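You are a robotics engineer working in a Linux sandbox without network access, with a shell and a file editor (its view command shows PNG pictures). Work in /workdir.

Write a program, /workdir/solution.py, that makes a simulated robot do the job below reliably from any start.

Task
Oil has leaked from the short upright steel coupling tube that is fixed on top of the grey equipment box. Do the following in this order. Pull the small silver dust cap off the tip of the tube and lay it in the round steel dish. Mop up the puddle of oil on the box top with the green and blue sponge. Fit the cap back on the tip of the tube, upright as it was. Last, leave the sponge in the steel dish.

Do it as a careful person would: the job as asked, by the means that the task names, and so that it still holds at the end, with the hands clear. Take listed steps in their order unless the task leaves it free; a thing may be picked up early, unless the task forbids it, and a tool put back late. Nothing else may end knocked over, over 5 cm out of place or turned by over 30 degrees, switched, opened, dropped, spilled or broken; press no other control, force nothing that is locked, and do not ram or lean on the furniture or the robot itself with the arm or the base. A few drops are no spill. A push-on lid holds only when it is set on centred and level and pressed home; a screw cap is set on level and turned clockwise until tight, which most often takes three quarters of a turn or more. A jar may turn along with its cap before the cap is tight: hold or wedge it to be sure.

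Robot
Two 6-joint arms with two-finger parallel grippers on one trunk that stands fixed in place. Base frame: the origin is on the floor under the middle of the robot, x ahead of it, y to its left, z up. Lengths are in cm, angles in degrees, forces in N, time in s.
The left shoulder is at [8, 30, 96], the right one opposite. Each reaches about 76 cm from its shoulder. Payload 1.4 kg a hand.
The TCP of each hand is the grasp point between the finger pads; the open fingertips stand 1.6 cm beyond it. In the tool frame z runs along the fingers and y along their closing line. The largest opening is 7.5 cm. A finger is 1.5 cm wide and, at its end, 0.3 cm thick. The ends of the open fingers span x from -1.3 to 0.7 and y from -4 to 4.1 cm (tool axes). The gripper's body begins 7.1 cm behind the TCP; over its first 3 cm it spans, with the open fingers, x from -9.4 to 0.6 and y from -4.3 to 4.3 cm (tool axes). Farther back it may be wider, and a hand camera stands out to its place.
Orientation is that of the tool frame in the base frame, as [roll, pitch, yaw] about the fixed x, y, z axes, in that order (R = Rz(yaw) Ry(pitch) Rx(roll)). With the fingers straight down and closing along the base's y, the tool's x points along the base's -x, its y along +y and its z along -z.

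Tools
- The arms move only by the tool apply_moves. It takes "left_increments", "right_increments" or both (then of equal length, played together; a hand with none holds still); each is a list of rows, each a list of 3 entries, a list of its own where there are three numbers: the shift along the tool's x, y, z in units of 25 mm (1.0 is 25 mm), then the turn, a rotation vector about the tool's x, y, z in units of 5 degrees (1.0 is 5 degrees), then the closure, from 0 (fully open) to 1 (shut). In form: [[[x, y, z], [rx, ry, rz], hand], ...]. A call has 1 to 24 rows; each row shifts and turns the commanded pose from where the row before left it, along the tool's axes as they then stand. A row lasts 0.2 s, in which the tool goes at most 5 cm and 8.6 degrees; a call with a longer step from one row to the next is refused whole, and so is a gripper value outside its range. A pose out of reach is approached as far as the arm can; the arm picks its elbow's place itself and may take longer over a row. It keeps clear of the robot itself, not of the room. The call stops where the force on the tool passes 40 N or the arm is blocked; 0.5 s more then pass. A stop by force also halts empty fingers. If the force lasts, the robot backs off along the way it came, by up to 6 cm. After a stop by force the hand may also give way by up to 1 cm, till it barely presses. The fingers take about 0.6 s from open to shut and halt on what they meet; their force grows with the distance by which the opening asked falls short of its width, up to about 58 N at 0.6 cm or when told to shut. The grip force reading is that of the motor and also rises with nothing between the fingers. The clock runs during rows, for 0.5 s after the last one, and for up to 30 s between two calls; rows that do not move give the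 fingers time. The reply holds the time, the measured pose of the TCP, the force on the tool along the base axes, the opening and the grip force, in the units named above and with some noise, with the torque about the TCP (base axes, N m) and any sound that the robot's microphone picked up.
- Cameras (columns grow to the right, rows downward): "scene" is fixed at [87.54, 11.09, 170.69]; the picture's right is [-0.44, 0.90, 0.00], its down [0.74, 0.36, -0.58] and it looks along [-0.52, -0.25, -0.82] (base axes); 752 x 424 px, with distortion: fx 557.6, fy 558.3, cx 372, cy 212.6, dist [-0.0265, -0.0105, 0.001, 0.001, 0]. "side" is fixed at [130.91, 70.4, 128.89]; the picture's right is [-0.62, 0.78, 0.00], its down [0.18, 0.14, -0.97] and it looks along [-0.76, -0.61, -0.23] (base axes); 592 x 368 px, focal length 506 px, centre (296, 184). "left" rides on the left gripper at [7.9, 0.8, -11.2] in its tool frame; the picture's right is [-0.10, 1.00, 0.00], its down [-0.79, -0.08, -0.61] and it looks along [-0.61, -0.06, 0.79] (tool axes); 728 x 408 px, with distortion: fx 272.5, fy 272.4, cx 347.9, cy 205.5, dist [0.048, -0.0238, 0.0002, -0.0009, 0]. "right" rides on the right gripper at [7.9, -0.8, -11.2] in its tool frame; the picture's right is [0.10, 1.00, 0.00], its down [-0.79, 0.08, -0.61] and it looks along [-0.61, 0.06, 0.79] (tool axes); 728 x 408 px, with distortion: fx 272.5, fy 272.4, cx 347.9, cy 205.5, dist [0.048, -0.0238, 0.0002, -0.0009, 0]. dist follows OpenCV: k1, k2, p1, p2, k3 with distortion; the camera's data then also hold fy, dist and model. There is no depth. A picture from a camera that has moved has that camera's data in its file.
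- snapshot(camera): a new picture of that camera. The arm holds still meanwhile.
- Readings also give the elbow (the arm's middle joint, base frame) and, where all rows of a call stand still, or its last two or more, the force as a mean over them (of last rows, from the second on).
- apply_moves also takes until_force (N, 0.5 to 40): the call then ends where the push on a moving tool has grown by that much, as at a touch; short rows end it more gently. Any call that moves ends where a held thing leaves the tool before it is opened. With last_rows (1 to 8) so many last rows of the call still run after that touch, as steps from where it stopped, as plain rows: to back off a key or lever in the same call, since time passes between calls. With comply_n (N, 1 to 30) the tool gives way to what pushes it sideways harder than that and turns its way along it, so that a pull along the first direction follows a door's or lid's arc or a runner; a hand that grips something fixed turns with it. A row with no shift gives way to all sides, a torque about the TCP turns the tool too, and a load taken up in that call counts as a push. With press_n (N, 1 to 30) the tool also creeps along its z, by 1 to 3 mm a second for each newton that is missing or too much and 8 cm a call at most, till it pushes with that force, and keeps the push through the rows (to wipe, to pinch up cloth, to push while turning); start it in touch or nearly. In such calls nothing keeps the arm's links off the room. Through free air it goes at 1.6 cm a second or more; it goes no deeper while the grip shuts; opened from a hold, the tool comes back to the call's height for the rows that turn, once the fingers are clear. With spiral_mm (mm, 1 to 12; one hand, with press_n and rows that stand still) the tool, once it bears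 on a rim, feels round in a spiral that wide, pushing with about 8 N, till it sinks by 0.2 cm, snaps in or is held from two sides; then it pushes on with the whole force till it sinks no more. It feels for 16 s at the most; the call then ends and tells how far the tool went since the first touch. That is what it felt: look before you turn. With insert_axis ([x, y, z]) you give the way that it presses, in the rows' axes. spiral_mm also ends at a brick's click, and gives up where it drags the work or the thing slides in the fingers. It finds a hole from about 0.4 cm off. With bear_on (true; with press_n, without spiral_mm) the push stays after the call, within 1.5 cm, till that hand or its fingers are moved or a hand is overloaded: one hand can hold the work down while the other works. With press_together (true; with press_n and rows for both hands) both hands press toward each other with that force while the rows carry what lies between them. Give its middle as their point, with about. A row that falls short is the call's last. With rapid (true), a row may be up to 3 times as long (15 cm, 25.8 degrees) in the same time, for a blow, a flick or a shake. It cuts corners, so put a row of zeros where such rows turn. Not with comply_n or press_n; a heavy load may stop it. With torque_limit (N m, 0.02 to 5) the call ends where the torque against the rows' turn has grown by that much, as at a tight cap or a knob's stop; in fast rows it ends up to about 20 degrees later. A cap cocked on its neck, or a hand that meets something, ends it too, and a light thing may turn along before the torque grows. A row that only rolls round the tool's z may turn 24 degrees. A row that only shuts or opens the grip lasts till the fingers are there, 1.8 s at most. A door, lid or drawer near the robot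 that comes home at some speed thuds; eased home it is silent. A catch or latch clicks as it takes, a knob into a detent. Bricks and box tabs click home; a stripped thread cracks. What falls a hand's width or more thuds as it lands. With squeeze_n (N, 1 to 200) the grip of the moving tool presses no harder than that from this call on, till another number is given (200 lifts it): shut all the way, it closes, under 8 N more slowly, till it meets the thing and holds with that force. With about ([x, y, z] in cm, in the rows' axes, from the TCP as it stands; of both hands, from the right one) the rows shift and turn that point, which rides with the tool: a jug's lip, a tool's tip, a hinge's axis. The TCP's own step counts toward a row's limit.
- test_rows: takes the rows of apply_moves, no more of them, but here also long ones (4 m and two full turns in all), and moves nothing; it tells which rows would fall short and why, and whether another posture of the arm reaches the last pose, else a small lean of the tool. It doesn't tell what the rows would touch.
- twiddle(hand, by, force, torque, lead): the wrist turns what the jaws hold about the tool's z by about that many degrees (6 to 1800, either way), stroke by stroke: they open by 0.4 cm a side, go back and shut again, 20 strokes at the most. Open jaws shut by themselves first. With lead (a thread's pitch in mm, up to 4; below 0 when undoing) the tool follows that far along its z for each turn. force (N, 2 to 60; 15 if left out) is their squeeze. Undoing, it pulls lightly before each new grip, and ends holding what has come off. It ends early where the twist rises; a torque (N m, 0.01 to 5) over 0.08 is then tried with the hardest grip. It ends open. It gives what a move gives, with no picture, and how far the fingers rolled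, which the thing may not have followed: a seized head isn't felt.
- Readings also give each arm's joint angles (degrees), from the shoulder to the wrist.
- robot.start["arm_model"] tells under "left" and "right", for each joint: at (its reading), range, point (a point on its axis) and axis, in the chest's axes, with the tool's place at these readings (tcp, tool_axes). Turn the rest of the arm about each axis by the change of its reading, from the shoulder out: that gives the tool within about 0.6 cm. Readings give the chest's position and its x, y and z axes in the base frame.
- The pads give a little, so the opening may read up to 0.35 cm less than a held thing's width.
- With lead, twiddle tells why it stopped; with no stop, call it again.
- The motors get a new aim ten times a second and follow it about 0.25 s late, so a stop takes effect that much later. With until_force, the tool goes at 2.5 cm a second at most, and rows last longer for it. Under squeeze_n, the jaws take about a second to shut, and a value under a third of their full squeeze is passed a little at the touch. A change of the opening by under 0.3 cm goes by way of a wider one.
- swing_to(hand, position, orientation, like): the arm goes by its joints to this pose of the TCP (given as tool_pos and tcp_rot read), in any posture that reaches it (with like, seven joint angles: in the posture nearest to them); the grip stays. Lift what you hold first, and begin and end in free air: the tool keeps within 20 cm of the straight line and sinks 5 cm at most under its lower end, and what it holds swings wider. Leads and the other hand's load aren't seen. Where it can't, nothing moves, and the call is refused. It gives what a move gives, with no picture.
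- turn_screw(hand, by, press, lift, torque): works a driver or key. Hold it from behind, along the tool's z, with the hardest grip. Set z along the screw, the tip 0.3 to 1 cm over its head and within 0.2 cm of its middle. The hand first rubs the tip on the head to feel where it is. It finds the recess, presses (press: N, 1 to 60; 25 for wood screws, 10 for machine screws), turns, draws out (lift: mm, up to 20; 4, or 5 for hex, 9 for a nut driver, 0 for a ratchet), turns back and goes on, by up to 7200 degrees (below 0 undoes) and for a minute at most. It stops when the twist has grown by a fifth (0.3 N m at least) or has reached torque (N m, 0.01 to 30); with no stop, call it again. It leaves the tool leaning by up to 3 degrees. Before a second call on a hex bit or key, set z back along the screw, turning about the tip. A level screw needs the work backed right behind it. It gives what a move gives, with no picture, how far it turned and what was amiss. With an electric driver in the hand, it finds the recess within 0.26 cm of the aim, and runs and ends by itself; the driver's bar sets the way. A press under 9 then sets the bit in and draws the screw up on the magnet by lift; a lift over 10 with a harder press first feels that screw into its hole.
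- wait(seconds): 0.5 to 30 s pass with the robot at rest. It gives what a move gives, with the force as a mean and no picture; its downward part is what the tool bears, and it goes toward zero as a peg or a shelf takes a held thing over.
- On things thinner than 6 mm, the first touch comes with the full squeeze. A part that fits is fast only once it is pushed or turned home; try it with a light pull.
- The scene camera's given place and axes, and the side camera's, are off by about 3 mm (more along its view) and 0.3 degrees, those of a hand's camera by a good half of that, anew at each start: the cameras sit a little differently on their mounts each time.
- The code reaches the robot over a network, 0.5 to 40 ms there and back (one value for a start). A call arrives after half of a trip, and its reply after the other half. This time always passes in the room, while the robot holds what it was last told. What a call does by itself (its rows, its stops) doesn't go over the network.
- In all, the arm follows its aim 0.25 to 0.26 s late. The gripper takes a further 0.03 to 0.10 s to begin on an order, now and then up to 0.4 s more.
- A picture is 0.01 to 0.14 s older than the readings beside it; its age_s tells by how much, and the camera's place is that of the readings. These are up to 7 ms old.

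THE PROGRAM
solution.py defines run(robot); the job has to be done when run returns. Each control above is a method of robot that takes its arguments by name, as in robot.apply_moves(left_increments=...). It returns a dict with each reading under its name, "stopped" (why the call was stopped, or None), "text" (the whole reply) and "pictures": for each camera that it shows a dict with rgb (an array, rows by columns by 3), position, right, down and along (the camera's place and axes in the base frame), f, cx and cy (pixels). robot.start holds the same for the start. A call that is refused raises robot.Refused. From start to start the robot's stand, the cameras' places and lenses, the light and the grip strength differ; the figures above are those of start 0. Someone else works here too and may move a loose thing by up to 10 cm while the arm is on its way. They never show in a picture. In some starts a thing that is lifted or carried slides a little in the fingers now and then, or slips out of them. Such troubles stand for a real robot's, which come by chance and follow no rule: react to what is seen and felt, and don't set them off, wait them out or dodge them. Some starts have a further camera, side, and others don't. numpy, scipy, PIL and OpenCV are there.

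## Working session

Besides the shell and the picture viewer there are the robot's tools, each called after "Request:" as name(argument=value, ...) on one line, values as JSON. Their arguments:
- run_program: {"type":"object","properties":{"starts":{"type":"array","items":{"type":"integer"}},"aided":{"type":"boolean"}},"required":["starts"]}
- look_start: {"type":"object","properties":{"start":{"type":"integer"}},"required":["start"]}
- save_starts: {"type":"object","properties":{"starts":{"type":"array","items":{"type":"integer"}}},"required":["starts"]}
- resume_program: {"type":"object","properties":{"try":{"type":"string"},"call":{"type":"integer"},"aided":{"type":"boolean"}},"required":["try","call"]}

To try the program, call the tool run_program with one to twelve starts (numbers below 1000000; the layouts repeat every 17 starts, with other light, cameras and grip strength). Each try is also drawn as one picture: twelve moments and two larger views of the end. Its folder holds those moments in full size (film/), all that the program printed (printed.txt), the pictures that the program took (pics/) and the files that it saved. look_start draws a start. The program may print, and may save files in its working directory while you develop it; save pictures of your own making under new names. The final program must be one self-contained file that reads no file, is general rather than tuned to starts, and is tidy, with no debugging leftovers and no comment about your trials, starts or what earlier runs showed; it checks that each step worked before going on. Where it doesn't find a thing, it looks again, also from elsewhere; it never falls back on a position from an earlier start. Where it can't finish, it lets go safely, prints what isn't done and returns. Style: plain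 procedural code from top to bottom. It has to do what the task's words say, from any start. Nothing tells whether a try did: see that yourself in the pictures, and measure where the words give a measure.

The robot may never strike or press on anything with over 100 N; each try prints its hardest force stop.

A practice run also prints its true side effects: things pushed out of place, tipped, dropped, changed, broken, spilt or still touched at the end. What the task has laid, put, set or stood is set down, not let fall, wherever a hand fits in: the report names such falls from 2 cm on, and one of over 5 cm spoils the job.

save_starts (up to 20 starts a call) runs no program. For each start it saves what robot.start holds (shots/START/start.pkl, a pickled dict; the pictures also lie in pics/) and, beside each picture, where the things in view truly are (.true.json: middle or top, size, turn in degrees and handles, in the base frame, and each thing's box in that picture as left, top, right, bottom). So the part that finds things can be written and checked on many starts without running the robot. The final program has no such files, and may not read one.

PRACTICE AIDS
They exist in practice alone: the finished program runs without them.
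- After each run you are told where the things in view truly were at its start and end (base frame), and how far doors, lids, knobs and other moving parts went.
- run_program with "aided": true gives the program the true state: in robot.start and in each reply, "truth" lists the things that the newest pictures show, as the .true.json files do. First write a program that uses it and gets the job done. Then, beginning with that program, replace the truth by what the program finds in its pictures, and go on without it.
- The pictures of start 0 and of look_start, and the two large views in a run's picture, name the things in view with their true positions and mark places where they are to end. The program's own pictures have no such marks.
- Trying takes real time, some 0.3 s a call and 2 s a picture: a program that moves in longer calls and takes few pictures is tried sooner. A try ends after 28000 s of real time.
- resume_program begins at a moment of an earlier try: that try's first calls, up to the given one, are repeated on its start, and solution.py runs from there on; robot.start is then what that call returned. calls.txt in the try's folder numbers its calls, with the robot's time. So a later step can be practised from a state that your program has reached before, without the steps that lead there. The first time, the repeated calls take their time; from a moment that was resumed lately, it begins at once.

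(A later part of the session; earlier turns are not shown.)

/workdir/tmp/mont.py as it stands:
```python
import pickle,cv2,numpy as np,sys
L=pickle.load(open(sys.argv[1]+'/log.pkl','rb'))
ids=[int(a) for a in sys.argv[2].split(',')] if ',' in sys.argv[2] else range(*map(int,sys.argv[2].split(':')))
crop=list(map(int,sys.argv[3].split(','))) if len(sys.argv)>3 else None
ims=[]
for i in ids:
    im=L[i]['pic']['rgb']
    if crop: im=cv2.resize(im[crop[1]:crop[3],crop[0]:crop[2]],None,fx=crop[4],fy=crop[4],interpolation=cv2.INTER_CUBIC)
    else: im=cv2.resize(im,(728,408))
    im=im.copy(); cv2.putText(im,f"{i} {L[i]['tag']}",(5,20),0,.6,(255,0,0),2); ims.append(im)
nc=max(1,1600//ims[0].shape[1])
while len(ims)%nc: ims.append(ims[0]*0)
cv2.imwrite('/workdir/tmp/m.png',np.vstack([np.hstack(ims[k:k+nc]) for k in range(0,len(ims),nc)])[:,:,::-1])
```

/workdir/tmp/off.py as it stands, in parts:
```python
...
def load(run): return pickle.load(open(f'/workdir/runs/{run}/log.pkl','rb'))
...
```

```bash
cd /workdir && python tmp/tries.py runs/013*; sed -n '/== pull_cap_off/,/== find_tube/p' runs/013_start21/trace.txt | grep -v nudge | cut -c5-330 | sed 's/ sponge\[.*//' | tail -22; python - <<'E'
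import pickle
C=pickle.load(open('/workdir/runs/013_start21/calls.pkl','rb'))
for c in C:
    if c['n']==23: print(c['r']['text'][:900])
print([o for o in C[-1]['r']['truth'] if 'cap' in o['name']])
E
for r in runs/01[0-3]_start*; do grep -B2 -A2 "heard: pop" $r/trace.txt | grep "#" | sed 's/.*\] gap \([^ ]*\) .*cap\(\[[^]]*\]\/[0-9]*\).*/\1 \2/' | tr '\n' ' '; echo $r; done | cut -c1-140
```

```text
013_start20 [-0.2  0.1  1.5]>[0.1 0.1 1.2]/0 ; [-0.3  0.   1.7]>[0.  0.  0.1]/1 snap@ 12 pop@ -9 findcap 1 wipes 1 oil ['3817', 0] min DISH0.33 COLL0.60 HELD0.31 CAP0.32
013_start21  snap@ None pop@ None findcap 1 wipes 0 oil [] min DISH0.46 COLL0.54 CAP0.20 #23 cap[ 55.  -26.5  90.9]>[ 59.  -26.5  87.4]/180
013_start22 [-0.1  0.   1.7]>[0.  0.  0.1]/0 snap@ 12 pop@ -3 findcap 1 wipes 1 oil ['4008', 0] min DISH0.40 COLL0.52 HELD0.38 CAP0.41
013_start23 [-0.2  0.   1.7]>[ 0.1 -0.1  1.2]/1 ; [-0.3  0.   1.6]>[-0.1  0.   0.2]/1 snap@ 12 pop@ -6 findcap 1 wipes 1 oil ['4012', 0] min DISH0.36 COLL0.48 HELD0.33 CAP0.38
013_start24 [-0.2  0.   1.7]>[0.  0.  0.1]/2 snap@ 12 pop@ -3 findcap 2 wipes 1 oil ['3754', 0] min DISH0.36 COLL0.56 HELD0.55 CAP0.23 #87 cap[43.4  5.2 88.8]>[40.9  3.7 88.8]/0
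013_start25 [1.  0.4 1.3]>[1.8 0.5 1.2]/1 ; [-0.5  0.2  1.7]>[0.3 0.3 1.2]/5 ; [-0.5  0.   1.7]>[0.  0.  0.3]/6 snap@ 12 pop@ -3 findcap 1 wipes 1 oil ['3948', 0] min DISH0.36 COLL0.51 HELD0.28 CAP0.42
013_start26 [-0.1  0.   1.6]>[0.  0.  0.1]/1 snap@ 9 pop@ -9 findcap 1 wipes 1 oil ['3801', 0] min DISH0.38 COLL0.54 HELD0.43 CAP0.35
013_start27 [-0.1  0.   1.6]>[0.  0.  0.1]/1 snap@ 9 pop@ -6 findcap 1 wipes 1 oil ['3913', 0] min DISH0.34 COLL0.57 HELD0.43 CAP0.36
013_start28 [0.1 0.1 1.6]>[0.6 0.1 1.2]/1 ; [-0.4 -0.1  1.7]>[0.  0.  0.1]/1 snap@ 9 pop@ -6 findcap 1 wipes 1 oil ['3994', 0] min DISH0.41 COLL0.49 HELD0.31 CAP0.52
013_start29 [-0.3 -0.2  1.5]>[-0.1 -0.1  1.2]/1 ; [-0.3 -0.1  1.7]>[ 0.  -0.1  1.2]/2 ; [-0.4 -0.1  1.7]>[-0.1  0.   0.2]/1 snap@ 12 pop@ -9 findcap 1 wipes 1 oil ['4024', 0] min DISH0.40 COLL0.57 HELD0.36 CAP0.47
013_start30 [-0.2 -0.1  1.5]>[0.  0.  0.1]/1 snap@ 12 pop@ -3 findcap 1 wipes 1 oil ['4006', 0] min DISH0.40 COLL0.53 HELD0.36 CAP0.51
013_start31 [-0.2  0.   1.5]>[0.  0.  0.1]/1 snap@ 12 pop@ -3 findcap 2 wipes 1 oil ['3858', 0] min DISH0.35 COLL0.55 HELD0.42 CAP0.27 #86 cap[43.5 10.  88.8]>[46.4  9.2 88.8]/0
move [ 54.05 -26.93  94.95]  err [-0.24 -0.03 -0.15]
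  #13 t22.4 [54.19, -27.0, 95.01] [177.6, 29.0, -177.6] gap 4.51/0.1  cap[55.0, -26.5, 90.9]/0
  #14 t23.3 [53.92, -26.97, 94.78] [177.6, 28.3, -177.4] gap 4.51/0.1  cap[55.0, -26.5, 90.9]/0
  #15 t24.2 [54.17, -26.9, 95.07] [177.7, 29.0, -177.3] gap 4.51/0.1  cap[55.0, -26.5, 90.9]/0
shot 4 right grip_cap_on_tube<pull_cap_off<lay_cap_in_dish
refine ['CAPPED_TUBE'] -> ([ 55.09 -26.48  86.55], 0.53)
  #17 t26.5 [54.45, -26.49, 91.92] [177.6, 28.6, -176.9] gap 4.51/0.0  cap[55.0, -26.5, 90.9]/0
move [ 54.49 -26.52  92.  ]  err [-0.04  0.03 -0.08]
shot 5 right grip_cap_on_tube<pull_cap_off<lay_cap_in_dish
refine ['CAPPED_TUBE'] -> ([ 55.16 -26.53  86.42], 0.47)
  #19 t27.6 [54.51, -26.66, 91.78] [177.6, 28.9, -177.2] gap 4.51/0.0  cap[55.0, -26.5, 90.9]/0
  #20 t30.0 [54.51, -26.68, 91.77] [177.6, 28.9, -177.1] gap 2.18/32.7  cap[55.0, -26.5, 90.9]/0
grasp [] -> True
shot 6 right grip_cap_on_tube<pull_cap_off<lay_cap_in_dish
refine ['COLLAR'] -> ([ 55.19 -26.63  86.44], 0.54)
  #22 t31.4 [54.53, -26.64, 91.86] [177.5, 28.8, -177.2] gap 2.18/32.3  cap[55.0, -26.5, 90.9]/0
move [ 54.51 -26.68  92.27] {'push': -3} err [ 0.02  0.04 -0.41]
  #23 t33.6 [56.14, -26.57, 95.04] [177.4, 34.3, -177.3] gap 0.0/42.4 ['heard: pop', 'stopped in row 5 (right hand): the held thing left the tool; the commanded pose is now the measured one'] cap[59.0, -26.5, 87.4]/180
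  #24 t34.7 [56.14, -26.57, 95.05] [177.4, 34.3, -177.3] gap 0.0/41.8  cap[59.0, -26.5, 87.4]/180
  #25 t36.0 [55.98, -26.56, 96.28] [177.5, 33.9, -177.3] gap 0.0/42.8  cap[59.0, -26.5, 87.4]/180
move [ 56.14 -26.57  96.58]  err [-0.16  0.01 -0.3 ]
ind_tube
t: 33.6
left_tool_pos: [23.7, 46.33, 103.46]
left_tcp_rot: [179.4, 0.0, -179.8]
left_contact_force: [-0.7, -0.6, 0.2]
left_ft_torque: [-0.04, 0.02, -0.02]
left_finger_gap: 7.51
left_finger_force: 0.1
left_joint angles: [-36.2, 1.3, 0.0, 90.8, 87.5, 90.5, -36.0]
left_elbow: [8.02, 31.37, 122.61]
right_tool_pos: [56.14, -26.57, 95.04]
right_tcp_rot: [177.4, 34.3, -177.3]
right_contact_force: [-0.5, 0.1, -1.3]
right_ft_torque: [-0.03, -0.04, -0.02]
right_finger_gap: 0.0
right_finger_force: 42.4
right_joint angles: [3.1, 29.8, 0.0, 77.4, 38.4, 87.6, 0.3]
right_elbow: [21.27, -29.37, 118.84]
right joints allow a turn about the tool's z of: [120.0, -120.0]
chest position: [-0.01, 0.01, 96.0]
chest axes: [[1.0, 0.0, 0.0], [0.0, 1.0, 0.0], [0.0, 0.0, 1.0]]
heard: pop
stopped in row 5 (right hand): the held thing left the tool; the commanded pose is now the measured one
[{'name': 'coupling dust cap', 'centre': [59.0, -26.5, 87.4], 'size': [2.3, 2.2, 1.7], 'yaw': 170.0, 'tilt': 180, 'foot_top_z': [86.6, 88.3]}]
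2.16/35.4 [55.1, -26.5, 91.4]/0 2.16/35.1 [56.2, -26.4, 93.6]/4 runs/010_start1
2.18/31.8 [55.1, -21.5, 91.8]/0 2.18/32.0 [55.1, -21.5, 91.8]/0 runs/010_start2
2.14/37.3 [60.0, -26.5, 90.9]/0 2.14/36.4 [61.4, -26.3, 94.3]/5 2.14/36.6 [60.2, -26.4, 93.0]/1 runs/010_start3
2.16/32.9 [55.0, -26.5, 90.9]/0 2.16/32.7 [55.9, -26.4, 93.2]/3 2.16/33.1 [54.8, -26.5, 93.7]/0 runs/010_start4
2.19/37.5 [55.0, -21.5, 90.9]/0 2.19/37.4 [56.0, -21.3, 93.6]/4 2.19/37.3 [54.9, -21.5, 93.6]/0 runs/010_start5
2.18/37.1 [60.0, -26.5, 90.9]/0 2.18/37.0 [62.2, -26.4, 95.7]/8 2.18/36.9 [60.0, -26.5, 93.5]/0 runs/010_start6
2.19/37.0 [55.0, -26.5, 90.9]/0 2.19/36.7 [56.4, -26.4, 93.7]/5 2.19/37.0 [54.9, -26.5, 93.5]/0 runs/011_start10
2.18/36.9 [55.1, -21.5, 91.6]/0 2.18/37.1 [55.1, -21.5, 91.9]/0 runs/011_start11
2.2/34.3 [55.0, -21.5, 90.9]/0 2.2/34.6 [55.1, -21.5, 92.1]/0 2.2/34.4 [57.2, -21.1, 93.7]/6 runs/011_start12
2.18/37.5 [55.0, -21.5, 90.9]/0 2.18/36.4 [56.1, -21.4, 92.9]/4 2.18/37.7 [54.9, -21.6, 93.7]/0 runs/011_start13
2.19/35.9 [55.0, -21.5, 90.9]/0 2.19/35.5 [57.3, -21.1, 95.4]/9 2.19/35.2 [54.9, -21.5, 93.5]/0 runs/011_start14
2.23/33.7 [55.0, -21.5, 90.9]/0 2.23/34.1 [57.7, -21.0, 95.7]/9 2.23/34.2 [54.8, -21.5, 93.4]/0 runs/011_start15
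2.18/34.4 [55.1, -21.5, 91.9]/0 2.18/34.7 [55.1, -21.5, 92.1]/1 runs/011_start16
2.14/34.2 [55.0, -26.5, 90.9]/0 2.14/34.3 [56.3, -26.4, 93.8]/5 2.14/34.4 [54.8, -26.5, 93.4]/0 runs/011_start7
2.16/35.0 [55.0, -21.5, 90.9]/0 2.16/35.2 [57.2, -21.1, 95.7]/8 2.16/35.5 [54.8, -21.6, 93.7]/0 runs/011_start8
2.21/31.5 [60.0, -26.5, 90.9]/0 2.21/32.1 [60.9, -26.4, 94.0]/4 2.21/31.9 [59.8, -26.6, 93.9]/0 runs/011_start9
2.18/37.7 [55.0, -21.5, 90.9]/0 2.18/37.1 [56.7, -21.2, 94.2]/6 2.18/37.5 [54.9, -21.5, 93.8]/0 runs/012_start11
2.18/34.8 [55.1, -21.5, 91.5]/0 2.18/35.4 [55.1, -21.5, 91.9]/1 runs/012_start16
2.15/34.5 [60.0, -26.5, 90.9]/0 2.15/34.0 [61.5, -26.4, 94.4]/6 2.15/34.5 [59.9, -26.5, 93.6]/0 runs/012_start17
2.15/35.2 [55.0, -26.5, 90.9]/0 2.15/34.7 [56.3, -26.4, 93.9]/5 2.15/34.9 [54.8, -26.5, 93.3]/0 runs/012_start18
2.16/36.7 [55.0, -21.5, 90.9]/0 2.16/36.4 [56.4, -21.2, 93.8]/5 2.16/35.9 [55.0, -21.5, 93.6]/0 runs/012_start19
2.18/32.2 [60.0, -26.5, 90.9]/0 2.18/32.0 [60.9, -26.4, 93.6]/4 2.18/31.6 [59.7, -26.5, 93.3]/0 runs/012_start9
2.16/36.7 [60.0, -26.5, 90.9]/0 2.16/36.3 [62.7, -26.2, 96.1]/9 2.16/36.0 [60.1, -26.4, 93.4]/1 runs/013_start20
2.18/32.3 [55.0, -26.5, 90.9]/0 0.0/42.4 [59.0, -26.5, 87.4]/180 0.0/41.8 [59.0, -26.5, 87.4]/180 0.0/42.8 [59.0, -26.5, 87.4]/180 runs/013_
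2.17/37.8 [55.0, -21.5, 91.9]/1 2.17/37.6 [56.3, -21.3, 93.3]/4 runs/013_start22
2.17/37.7 [60.0, -26.5, 90.9]/0 2.17/37.2 [61.0, -26.4, 94.0]/5 2.17/37.9 [59.8, -26.4, 93.9]/0 runs/013_start23
2.16/33.9 [55.1, -26.5, 91.8]/0 2.16/34.1 [56.0, -26.4, 92.6]/3 runs/013_start24
2.19/34.8 [55.0, -21.5, 91.6]/1 2.19/35.2 [56.2, -21.3, 93.0]/3 runs/013_start25
2.15/31.8 [60.0, -26.5, 90.9]/0 2.15/31.6 [61.8, -26.5, 95.3]/7 2.15/31.9 [59.8, -26.5, 93.6]/0 runs/013_start26
2.19/37.8 [55.0, -26.5, 90.9]/0 2.19/37.8 [55.1, -26.5, 92.0]/1 2.19/37.5 [57.6, -26.3, 94.3]/7 runs/013_start27
2.2/38.5 [55.0, -21.5, 90.9]/0 2.2/39.3 [56.6, -21.2, 94.0]/5 2.2/39.2 [54.8, -21.6, 94.0]/0 runs/013_start28
2.17/34.5 [55.0, -21.5, 90.9]/0 2.17/34.3 [57.9, -21.0, 96.1]/10 2.17/34.3 [55.0, -21.5, 93.9]/0 runs/013_start29
2.18/37.1 [55.1, -21.5, 91.9]/0 2.18/37.4 [55.1, -21.5, 91.9]/0 runs/013_start30
2.19/36.0 [55.1, -21.5, 91.6]/0 2.19/35.7 [55.1, -21.5, 91.7]/0 runs/013_start31
```

```bash
cd /workdir && python tmp/mont.py runs/013_start21 4,5,6,7,8,9 200,0,500,260,1; cp tmp/m.png tmp/m0.png; python tmp/mont.py runs/013_start21 5,6,7 200,20,460,240,2
```

```text
(no output)
```

View /workdir/tmp/m.png

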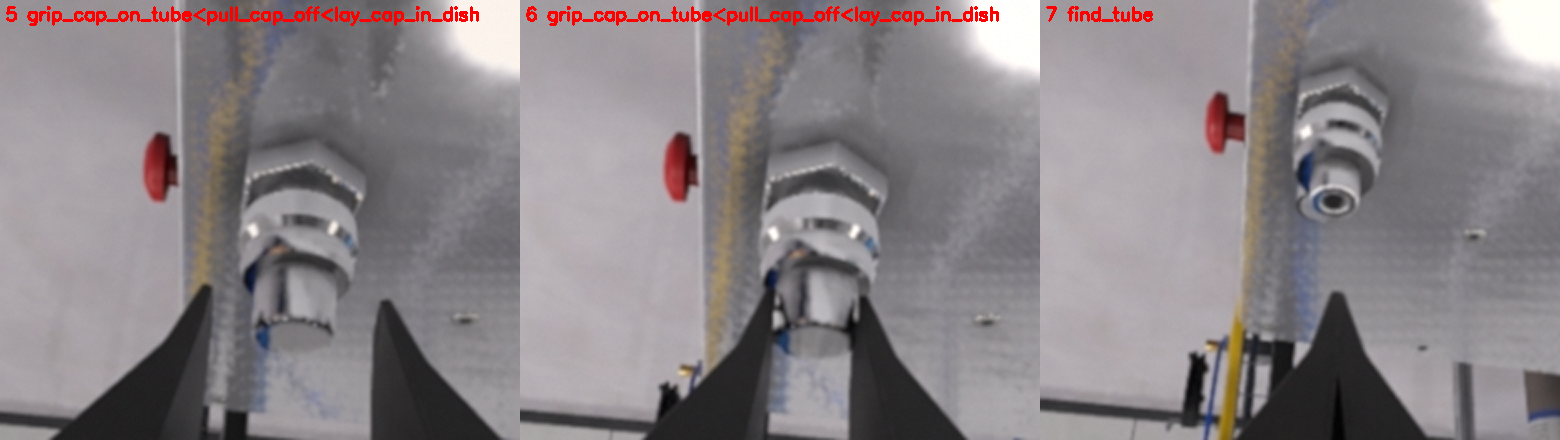

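```bash
cd /workdir && wc -l tmp/main.py tmp/dev.py && sed -n 1,420p tmp/main.py
```

```text
  933 tmp/main.py
   62 tmp/dev.py
  995 total
"""Pull the dust cap off the coupling, mop up the oil, refit the cap and leave the sponge in the dish.

The right arm does the work, guided by the camera on its hand. Lengths are in cm, forces in N.
"""
from types import SimpleNamespace

import cv2
import numpy as np
from numpy.linalg import norm
from scipy.optimize import least_squares
from scipy.spatial.transform import Rotation

UP = np.array([0.0, 0.0, 1.0])

# The arm. Its third joint is rigid.
JOINTS = [0, 1, 3, 4, 5, 6]
STIFFNESS = np.array([80.0, 80.0, 80.0, 10.0, 10.0, 10.0]) * 100  # N cm / rad
FRICTION = np.radians([0.13, 0.65, 0.25, 0.22, 0.22, 0.2])  # how far a joint trails its command
NIMBLE = [0, 2, 3]  # swivel, elbow and wrist pitch: the joints for small corrections
FULL_OPENING = 7.5
FINGERTIPS = np.array([[0.45, -3.93, 1.6], [0.45, 3.93, 1.6]])  # corners that the camera sees, tool frame
TILT = 30.0  # the fingers lean forward by this much, which gives the arm its reach
FAST, SLOW = 2.0, 0.4  # cm a row
FIRM, GENTLE = 40, 5  # squeeze

# The things. Heights are taken from the box top.
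CAP_WIDTH, CAP_OPENING, CAP_SEAT, TUBE_TIP, TUBE_RADIUS = 2.2, 4.5, 3.4, 4.6, 2.1
DISH_RADIUS, DISH_FLOOR, DISH_RIM = 7.5, 1.4, 4.3
SPONGE_LENGTH, SPONGE_WIDTH, SPONGE_HEIGHT = 9.0, 6.0, 3.2

arm = SimpleNamespace()
world = SimpleNamespace()


class Failed(Exception):
    """A step cannot be finished."""


class Slipped(Exception):
    """The held thing has left the fingers."""


# ---------------------------------------------------------------- geometry

def turned(rotvec):
    return Rotation.from_rotvec(rotvec).as_matrix()


def rotvec(matrix):
    return Rotation.from_matrix(matrix).as_rotvec()


def heading(yaw):
    return np.array([np.cos(yaw), np.sin(yaw), 0.0])


def across(yaw):
    return heading(yaw + np.pi / 2)


def bearing(point):
    """The direction in which the arm's first joint sees a point."""
    x, y = point[:2] - arm.points[0][:2]
    return np.arctan2(y, x)


def facing(yaw, tilt=TILT):
    """Fingers down and leaning toward yaw, with a level closing line."""
    return turned(yaw * UP) @ turned([0, -np.radians(tilt), 0]) @ np.diag([-1.0, 1.0, -1.0])


def at_height(point, z):
    return np.array([point[0], point[1], z])


def apart(a, b):
    return norm(a[..., :2] - b[..., :2], axis=-1)


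# ---------------------------------------------------------------- moving the arm

def forward(q):
    """Position, orientation and Jacobian of the TCP at these joint angles."""
    turn, shift, axes, points = np.eye(3), np.zeros(3), [], []
    for axis, point, step in zip(arm.axes, arm.points, turned(arm.axes * (q - arm.home)[:, None])):
        axes.append(turn @ axis)
        points.append(turn @ point + shift)
        shift, turn = shift + turn @ (point - step @ point), turn @ step
    tcp = turn @ arm.home_tcp + shift
    return tcp, turn @ arm.home_turn, np.vstack([np.cross(axes, tcp - points).T, np.transpose(axes)])


def inverse(position, turn, q):
    """The joint angles near q that give this pose, or None."""
    for _ in range(30):
        tcp, now, jacobian = forward(q)
        miss = np.r_[position - tcp, rotvec(turn @ now.T)]
        if norm(miss) < 1e-4:
            return q
        q = q + np.clip(np.linalg.lstsq(jacobian, miss, rcond=None)[0], -0.3, 0.3)
    return None


def reachable(position, turn):
    q = inverse(position, turn @ arm.skew.T, arm.home)
    return q is not None and (q > arm.range[:, 0] + 0.05).all() and (q < arm.range[:, 1] - 0.05).all()


def within_reach(position, turn):
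    """That orientation, leant forward as much further as the reach to the position demands, or None."""
    for extra in np.radians(np.arange(0, 41, 2)):
        if reachable(position, turn @ turned([0, -extra, 0])):
            return turn @ turned([0, -extra, 0])
    return None


def hand_turn():
    return arm.turn @ arm.skew


def take_readings(reply):
    """The TCP's place is read more finely than the joints, so these are trimmed to agree with it."""
    arm.tcp, arm.gap = np.array(reply["right_tool_pos"], float), reply["right_finger_gap"]
    for sound in ("pop", "snap"):
        if sound in str(reply.get("heard")):
            arm.heard = sound
    joints = np.radians(reply["right_joint angles"])[JOINTS]
    position, _, jacobian = forward(joints)
    arm.joints = joints + np.linalg.pinv(jacobian[:3]) @ (arm.tcp - position)
    arm.turn = forward(arm.joints)[1]


def start_arm(robot):
    model = robot.start["arm_model"]["right"]
    chest, chest_axes = np.array(robot.start["chest position"]), np.array(robot.start["chest axes"])
    axes = np.array(model["axis"])[JOINTS] @ chest_axes
    arm.robot = robot
    arm.axes = axes / norm(axes, axis=1, keepdims=True)
    arm.points = chest + np.array(model["point"])[JOINTS] @ chest_axes
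    arm.home, arm.range = np.radians(model["at"])[JOINTS], np.radians(model["range"])[JOINTS]
    arm.home_tcp = chest + np.array(model["tcp"]) @ chest_axes
    arm.home_turn = turned(rotvec((np.array(model["tool_axes"]) @ chest_axes).T))
    arm.skew = np.eye(3)  # from the tool's orientation as read to the true one
    arm.camera_shift = np.zeros(3)  # from the camera's place as given to the true one, tool frame
    arm.closure, arm.holding, arm.heard = 0.0, None, None
    take_readings(robot.start)
    arm.command, arm.lead = arm.joints, np.zeros(6)


def play(rows, **options):
    """Run rows. Tells whether they ran to their end; if not, the command starts anew where the arm stands."""
    reply = arm.robot.apply_moves(right_increments=rows, **options)
    take_readings(reply)
    complete = not reply["stopped"] and "out of reach" not in reply["text"]
    if not complete:
        arm.command, arm.lead = arm.joints, np.zeros(6)
    if arm.holding and arm.gap < 0.7 * arm.holding:
        arm.holding = None
        raise Slipped()
    return complete


def send(commands):
    """Play joint commands as rows. Tells whether all of them ran."""
    rows, (position, turn, _), q = [], forward(arm.command), arm.command
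    for command in commands:
        parts = int(np.degrees(abs(command - q).max()) / 3.5) + 1
        for part in np.linspace(q, command, parts + 1)[1:]:
            new_position, new_turn, _ = forward(part)
            shift, swing = turn.T @ (new_position - position), np.degrees(rotvec(turn.T @ new_turn))
            rows.append([list(shift / 2.5), list(swing / 5), arm.closure])
            position, turn = new_position, new_turn
        q = command
    arm.command = q
    return all(play(rows[first:first + 24]) for first in range(0, len(rows), 24))


def eased(count):
    return 0.5 - 0.5 * np.cos(np.pi * np.arange(1, count + 1) / count)


def move(goal, turn, speed=FAST, push=0.0):
    """Go straight to a pose and end pushing down with that force (up, below zero).

    Each joint is commanded ahead by its friction and by what the push bends it.
    """
    start, swing = arm.tcp, rotvec(arm.turn.T @ turn @ arm.skew.T)
    count = int(1.5 * max(norm(goal - start) / speed, np.degrees(norm(swing)) / 4, abs(push) / 4)) + 2
    q, strain, lead, commands = arm.joints, arm.command - arm.joints - arm.lead, np.zeros(6), []
    for share in eased(count):
        before, q = q, inverse(start + share * (goal - start), arm.turn @ turned(share * swing), q)
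        if q is None or (q < arm.range[:, 0]).any() or (q > arm.range[:, 1]).any():
            raise Failed("a place is out of reach")
        lead = np.where(abs(q - before) > np.radians(0.05), np.sign(q - before) * FRICTION, lead)
        bend = -push * forward(q)[2][2] / STIFFNESS
        commands.append(q + lead + share * bend + (1 - share) * strain)
    arm.lead = lead
    return send(commands + commands[-1:])


def nudge(shift, speed=SLOW):
    """Shift the TCP a little while the shoulder, which sticks most, rests."""
    count = int(norm(shift) / speed) + 1
    steps = [np.zeros(6)]
    for _ in range(count):
        step = steps[-1].copy()
        step[NIMBLE] += np.linalg.solve(forward(arm.joints + step)[2][:3, NIMBLE], shift / count)
        steps.append(step)
    lead = np.clip(2 * steps[-1], -FRICTION, FRICTION)
    start, arm.lead = arm.command - arm.lead + lead, lead
    return send([start + step for step in steps[1:] + steps[-1:]])


def settle(goal, within):
    for _ in range(8):
        if norm((goal - arm.tcp) * [1, 1, 0.6]) < within:
            return
        nudge(0.8 * (goal - arm.tcp))


def go(goal, turn, speed=FAST, within=0.5):
    """Move through free air, and correct till the TCP is that near."""
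    turn = within_reach(goal, turn)
    if turn is None:
        raise Failed("a place is out of reach")
    if not (move(goal, turn, speed) or move(goal, turn, SLOW)):
        raise Failed("the arm was stopped on its way")
    settle(goal, within)


def relax():
    """Take all strain off the joints."""
    arm.lead = np.zeros(6)
    send(np.linspace(arm.command, arm.joints, 4)[1:])


def rise(z, speed=FAST):
    if arm.tcp[2] < z - 0.3:
        go(at_height(arm.tcp, z), hand_turn(), speed, within=1.0)


def set_fingers(opening, squeeze=FIRM):
    arm.closure, arm.holding = float(1 - opening / FULL_OPENING), None
    play([[[0, 0, 0], [0, 0, 0], arm.closure]] * 3, squeeze_n=squeeze)


def grasp(point, width, tolerance, squeeze):
    """Shut the fingers on a thing and note how its point lies in the hand. Tells whether they hold that width."""
    set_fingers(0, squeeze)
    if abs(arm.gap - width) > tolerance:
        return False
    arm.holding, arm.held = arm.gap, in_hand(point)
    arm.tilt = np.degrees(np.arccos(-hand_turn()[2, 2]))
    return True


def in_hand(point):
    return hand_turn().T @ (point - arm.tcp)


def held_point():
    return arm.tcp + hand_turn() @ arm.held


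def carry(point, yaw, speed=FAST, within=0.5):
    """Bring the held thing's point there, upright as it was gripped."""
    turn = facing(yaw, arm.tilt)
    go(point - turn @ arm.held, turn, speed, within)


def set_down(point, yaw, opening):
    """Lower the held thing till it rests on something at about that point, let it go and rise."""
    carry(point + 1.2 * UP, yaw, 2 * SLOW, within=0.4)
    aim = held_point()[2]
    for depth in (0.4, 0.9, 1.4, 1.9, 2.4):
        nudge((point[2] - depth - aim) * UP)
        aim = point[2] - depth
        if held_point()[2] > aim + 0.6:
            relax()
            set_fingers(opening)
            rise(world.clear, 2 * SLOW)
            return
    raise Failed("there is nothing to set the thing on")


def park_left_arm(robot):
    """Lift the idle hand and move it outward, clear of the working one."""
    position = np.array(robot.start["left_tool_pos"])
    turn = Rotation.from_euler("xyz", robot.start["left_tcp_rot"], degrees=True).as_matrix()
    shoulder = arm.points[1] * [1, -1, 1]
    for shift in ([0, 0, max(shoulder[2] + 5 - position[2], 0)], [0, max(shoulder[1] + 14 - position[1], 0), 0]):
        count = int(norm(shift) / FAST) + 1
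        robot.apply_moves(left_increments=[[list(turn.T @ shift / count / 2.5), [0, 0, 0], 0]] * count)


# ---------------------------------------------------------------- cameras

def make_view(picture):
    return SimpleNamespace(
        rgb=picture["rgb"], position=np.array(picture["position"], float), edges={},
        axes=np.array([picture["right"], picture["down"], picture["along"]], float),
        lens=np.array([[picture["f"], 0, picture["cx"]], [0, picture.get("fy", picture["f"]), picture["cy"]], [0, 0, 1]]),
        dist=np.array(picture.get("dist", np.zeros(5)), float))


def rays(view, pixels):
    flat = cv2.undistortPoints(np.asarray(pixels, float).reshape(-1, 1, 2), view.lens, view.dist).reshape(-1, 2)
    along = np.c_[flat, np.ones(len(flat))] @ view.axes
    return along / norm(along, axis=1, keepdims=True)


def project(view, points):
    local = (points - view.position) @ view.axes.T
    depth = np.maximum(local[..., 2], 0.1)
    x, y = local[..., 0] / depth, local[..., 1] / depth
    k1, k2, p1, p2, k3 = view.dist
    r2 = np.minimum(x * x + y * y, 3)
    scale = 1 + r2 * (k1 + r2 * (k2 + r2 * k3))
    u = x * scale + 2 * p1 * x * y + p2 * (r2 + 2 * x * x)
    v = y * scale + 2 * p2 * x * y + p1 * (r2 + 2 * y * y)
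    return np.stack([u * view.lens[0, 0] + view.lens[0, 2], v * view.lens[1, 1] + view.lens[1, 2]], -1)


def true_vertical(view):
    """The direction in which the room's upright edges meet, or None where too few show."""
    grey = cv2.cvtColor(view.rgb, cv2.COLOR_RGB2GRAY)
    lines = cv2.createLineSegmentDetector().detect(grey)[0].reshape(-1, 4)
    length = norm(lines[:, :2] - lines[:, 2:], axis=1)
    u, v = np.clip((lines[:, :2] + lines[:, 2:]) / 2, 0, np.array(grey.shape[::-1]) - 1).astype(int).T
    on_gripper = (abs(u - view.lens[0, 2]) < 215) & (v > 150) & (cv2.erode(grey, np.ones((5, 5)))[v, u] < 60)
    keep = (length > 18) & ~on_gripper
    lines, length = lines[keep], length[keep]
    normals = np.cross(rays(view, lines[:, :2]), rays(view, lines[:, 2:]))
    normals /= norm(normals, axis=1, keepdims=True)
    spread = np.radians(0.15 + 12 / length)
    steps = np.radians(np.arange(-8, 8.01, 0.25))
    tries = np.stack(np.meshgrid(steps, steps, [1.0]), -1).reshape(-1, 3)
    up = tries[(np.exp(-0.5 * (tries @ normals.T / spread) ** 2) @ length).argmax()]
    for _ in range(8):
        weighted = normals[:, :2].T * np.exp(-0.25 * (normals @ up / spread) ** 2) / spread ** 2
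        information = weighted @ normals[:, :2] + np.eye(2)
        up = np.r_[np.linalg.solve(information, -weighted @ normals[:, 2]), 1]
    return up / norm(up) if np.linalg.eigvalsh(information)[0] > np.radians(0.5) ** -2 else None


def look():
    """A picture from the hand, with the camera's pose set plumb."""
    view = make_view(arm.robot.snapshot(camera="right")["pictures"]["right"])
    up = true_vertical(view)
    if up is not None:
        arm.skew = arm.turn.T @ turned(np.cross(up, UP)) @ arm.turn
    fix = arm.turn @ arm.skew @ arm.turn.T
    view.axes = view.axes @ fix.T
    view.position = arm.tcp + fix @ (view.position - arm.tcp + arm.turn @ arm.camera_shift)
    return view


def look_at(point, back, height, side=0.0):
    """Look from that far behind, above and left of a point; where that is out of reach, from where the hand is."""
    yaw = bearing(point)
    goal = point - back * heading(yaw) + side * across(yaw) + height * UP
    if within_reach(goal, facing(bearing(goal))) is not None:
        rise(min(goal[2], world.clear))
        go(goal, facing(bearing(goal)), within=1.0)
    return look()


def calibrate_camera(views):
    """Find the camera's true place on the hand from the tips of the open fingers. The last view is the present one."""
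    view, zoom, half = views[-1], 4, 14
    grey = np.max([cv2.cvtColor(v.rgb, cv2.COLOR_RGB2GRAY) for v in views], axis=0)
    turn = hand_turn()
    tips, seen = arm.tcp + FINGERTIPS @ turn.T, []
    for corner in project(view, tips).round().astype(int) - half:
        patch = grey[corner[1]:corner[1] + 2 * half, corner[0]:corner[0] + 2 * half]
        patch = cv2.resize(patch, None, fx=zoom, fy=zoom, interpolation=cv2.INTER_CUBIC)
        dark = (patch < np.percentile(patch, [5, 60]).mean()).astype(np.uint8)
        _, labels, stats, _ = cv2.connectedComponentsWithStats(dark)
        v, u = np.nonzero(labels == 1 + stats[1:, cv2.CC_STAT_AREA].argmax())
        seen.append(corner + (np.array([u[v < v.min() + 2 * zoom].mean(), v.min()]) + 0.5) / zoom - 0.5)
    away = np.eye(3) - np.einsum("ni,nj->nij", *[rays(view, seen)] * 2)
    shift = np.linalg.solve(away.sum(0), np.einsum("nij,nj->i", away, tips - view.position))
    if norm(shift) < 0.8:
        arm.camera_shift = arm.camera_shift + turn.T @ shift


# ---------------------------------------------------------------- finding the round steel things by their edges

def arc(radius, z, first, last, count):
    """Points and tangents on a level circle; angle zero faces the camera."""
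    a = np.radians(np.linspace(first, last, count))
    return np.c_[radius * np.cos(a), radius * np.sin(a), np.full(count, z), -np.sin(a), np.cos(a), np.zeros(count)]


def flanks(radius, low, high, count):
    """Points and tangents on both outlines of an upright cylinder."""
    return np.array([[0.08 * radius, side * radius, z, 0, 0, 1] for side in (-1, 1) for z in np.linspace(low, high, count)])


COLLAR = np.vstack([arc(1.45, 3.39, -130, 130, 18), arc(1.47, 2.66, -70, 70, 12), arc(1.57, 1.51, -70, 70, 12),
                    flanks(1.7, 1.8, 2.3, 4), flanks(1.6, 2.7, 3.2, 4)])
BARE_TUBE = np.vstack([COLLAR, flanks(0.88, 3.7, 4.3, 6)])
HELD_CAP = np.vstack([arc(1.06, 0, -75, 75, 16), arc(0.99, 1.52, -45, 45, 8), arc(0.99, 1.69, 135, 225, 10)])
CAP = np.vstack([arc(1.12, 0, -70, 70, 8), arc(1.02, 1.58, -70, 70, 12), arc(1.05, 1.69, 100, 260, 16),
                 flanks(1.12, 0.2, 1.4, 6)])
CAPPED_TUBE = np.vstack([COLLAR, CAP + [0, 0, CAP_SEAT, 0, 0, 0]])
DISH = np.vstack([arc(7.3, 4.15, 0, 350, 36), arc(7.0, 3.85, 5, 355, 36), arc(6.11, 1.48, 95, 265, 18)])


def edge_field(view, blur):
    """Strength and doubled direction of the picture's edges, much the same for faint and strong ones."""
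    if blur not in view.edges:
        image = cv2.GaussianBlur(view.rgb.astype(np.float32), (0, 0), blur)
        gx, gy = cv2.Scharr(image, -1, 1, 0) / 32, cv2.Scharr(image, -1, 0, 1) / 32
        xx, xy, yy = (gx * gx).mean(2), (gx * gy).mean(2), (gy * gy).mean(2)
        size = np.sqrt(xx + yy) + 1e-6
        view.edges[blur] = np.dstack([xx - yy, 2 * xy]) / (size * (size + 6 / max(blur, 1)))[..., None]
    return view.edges[blur]
```

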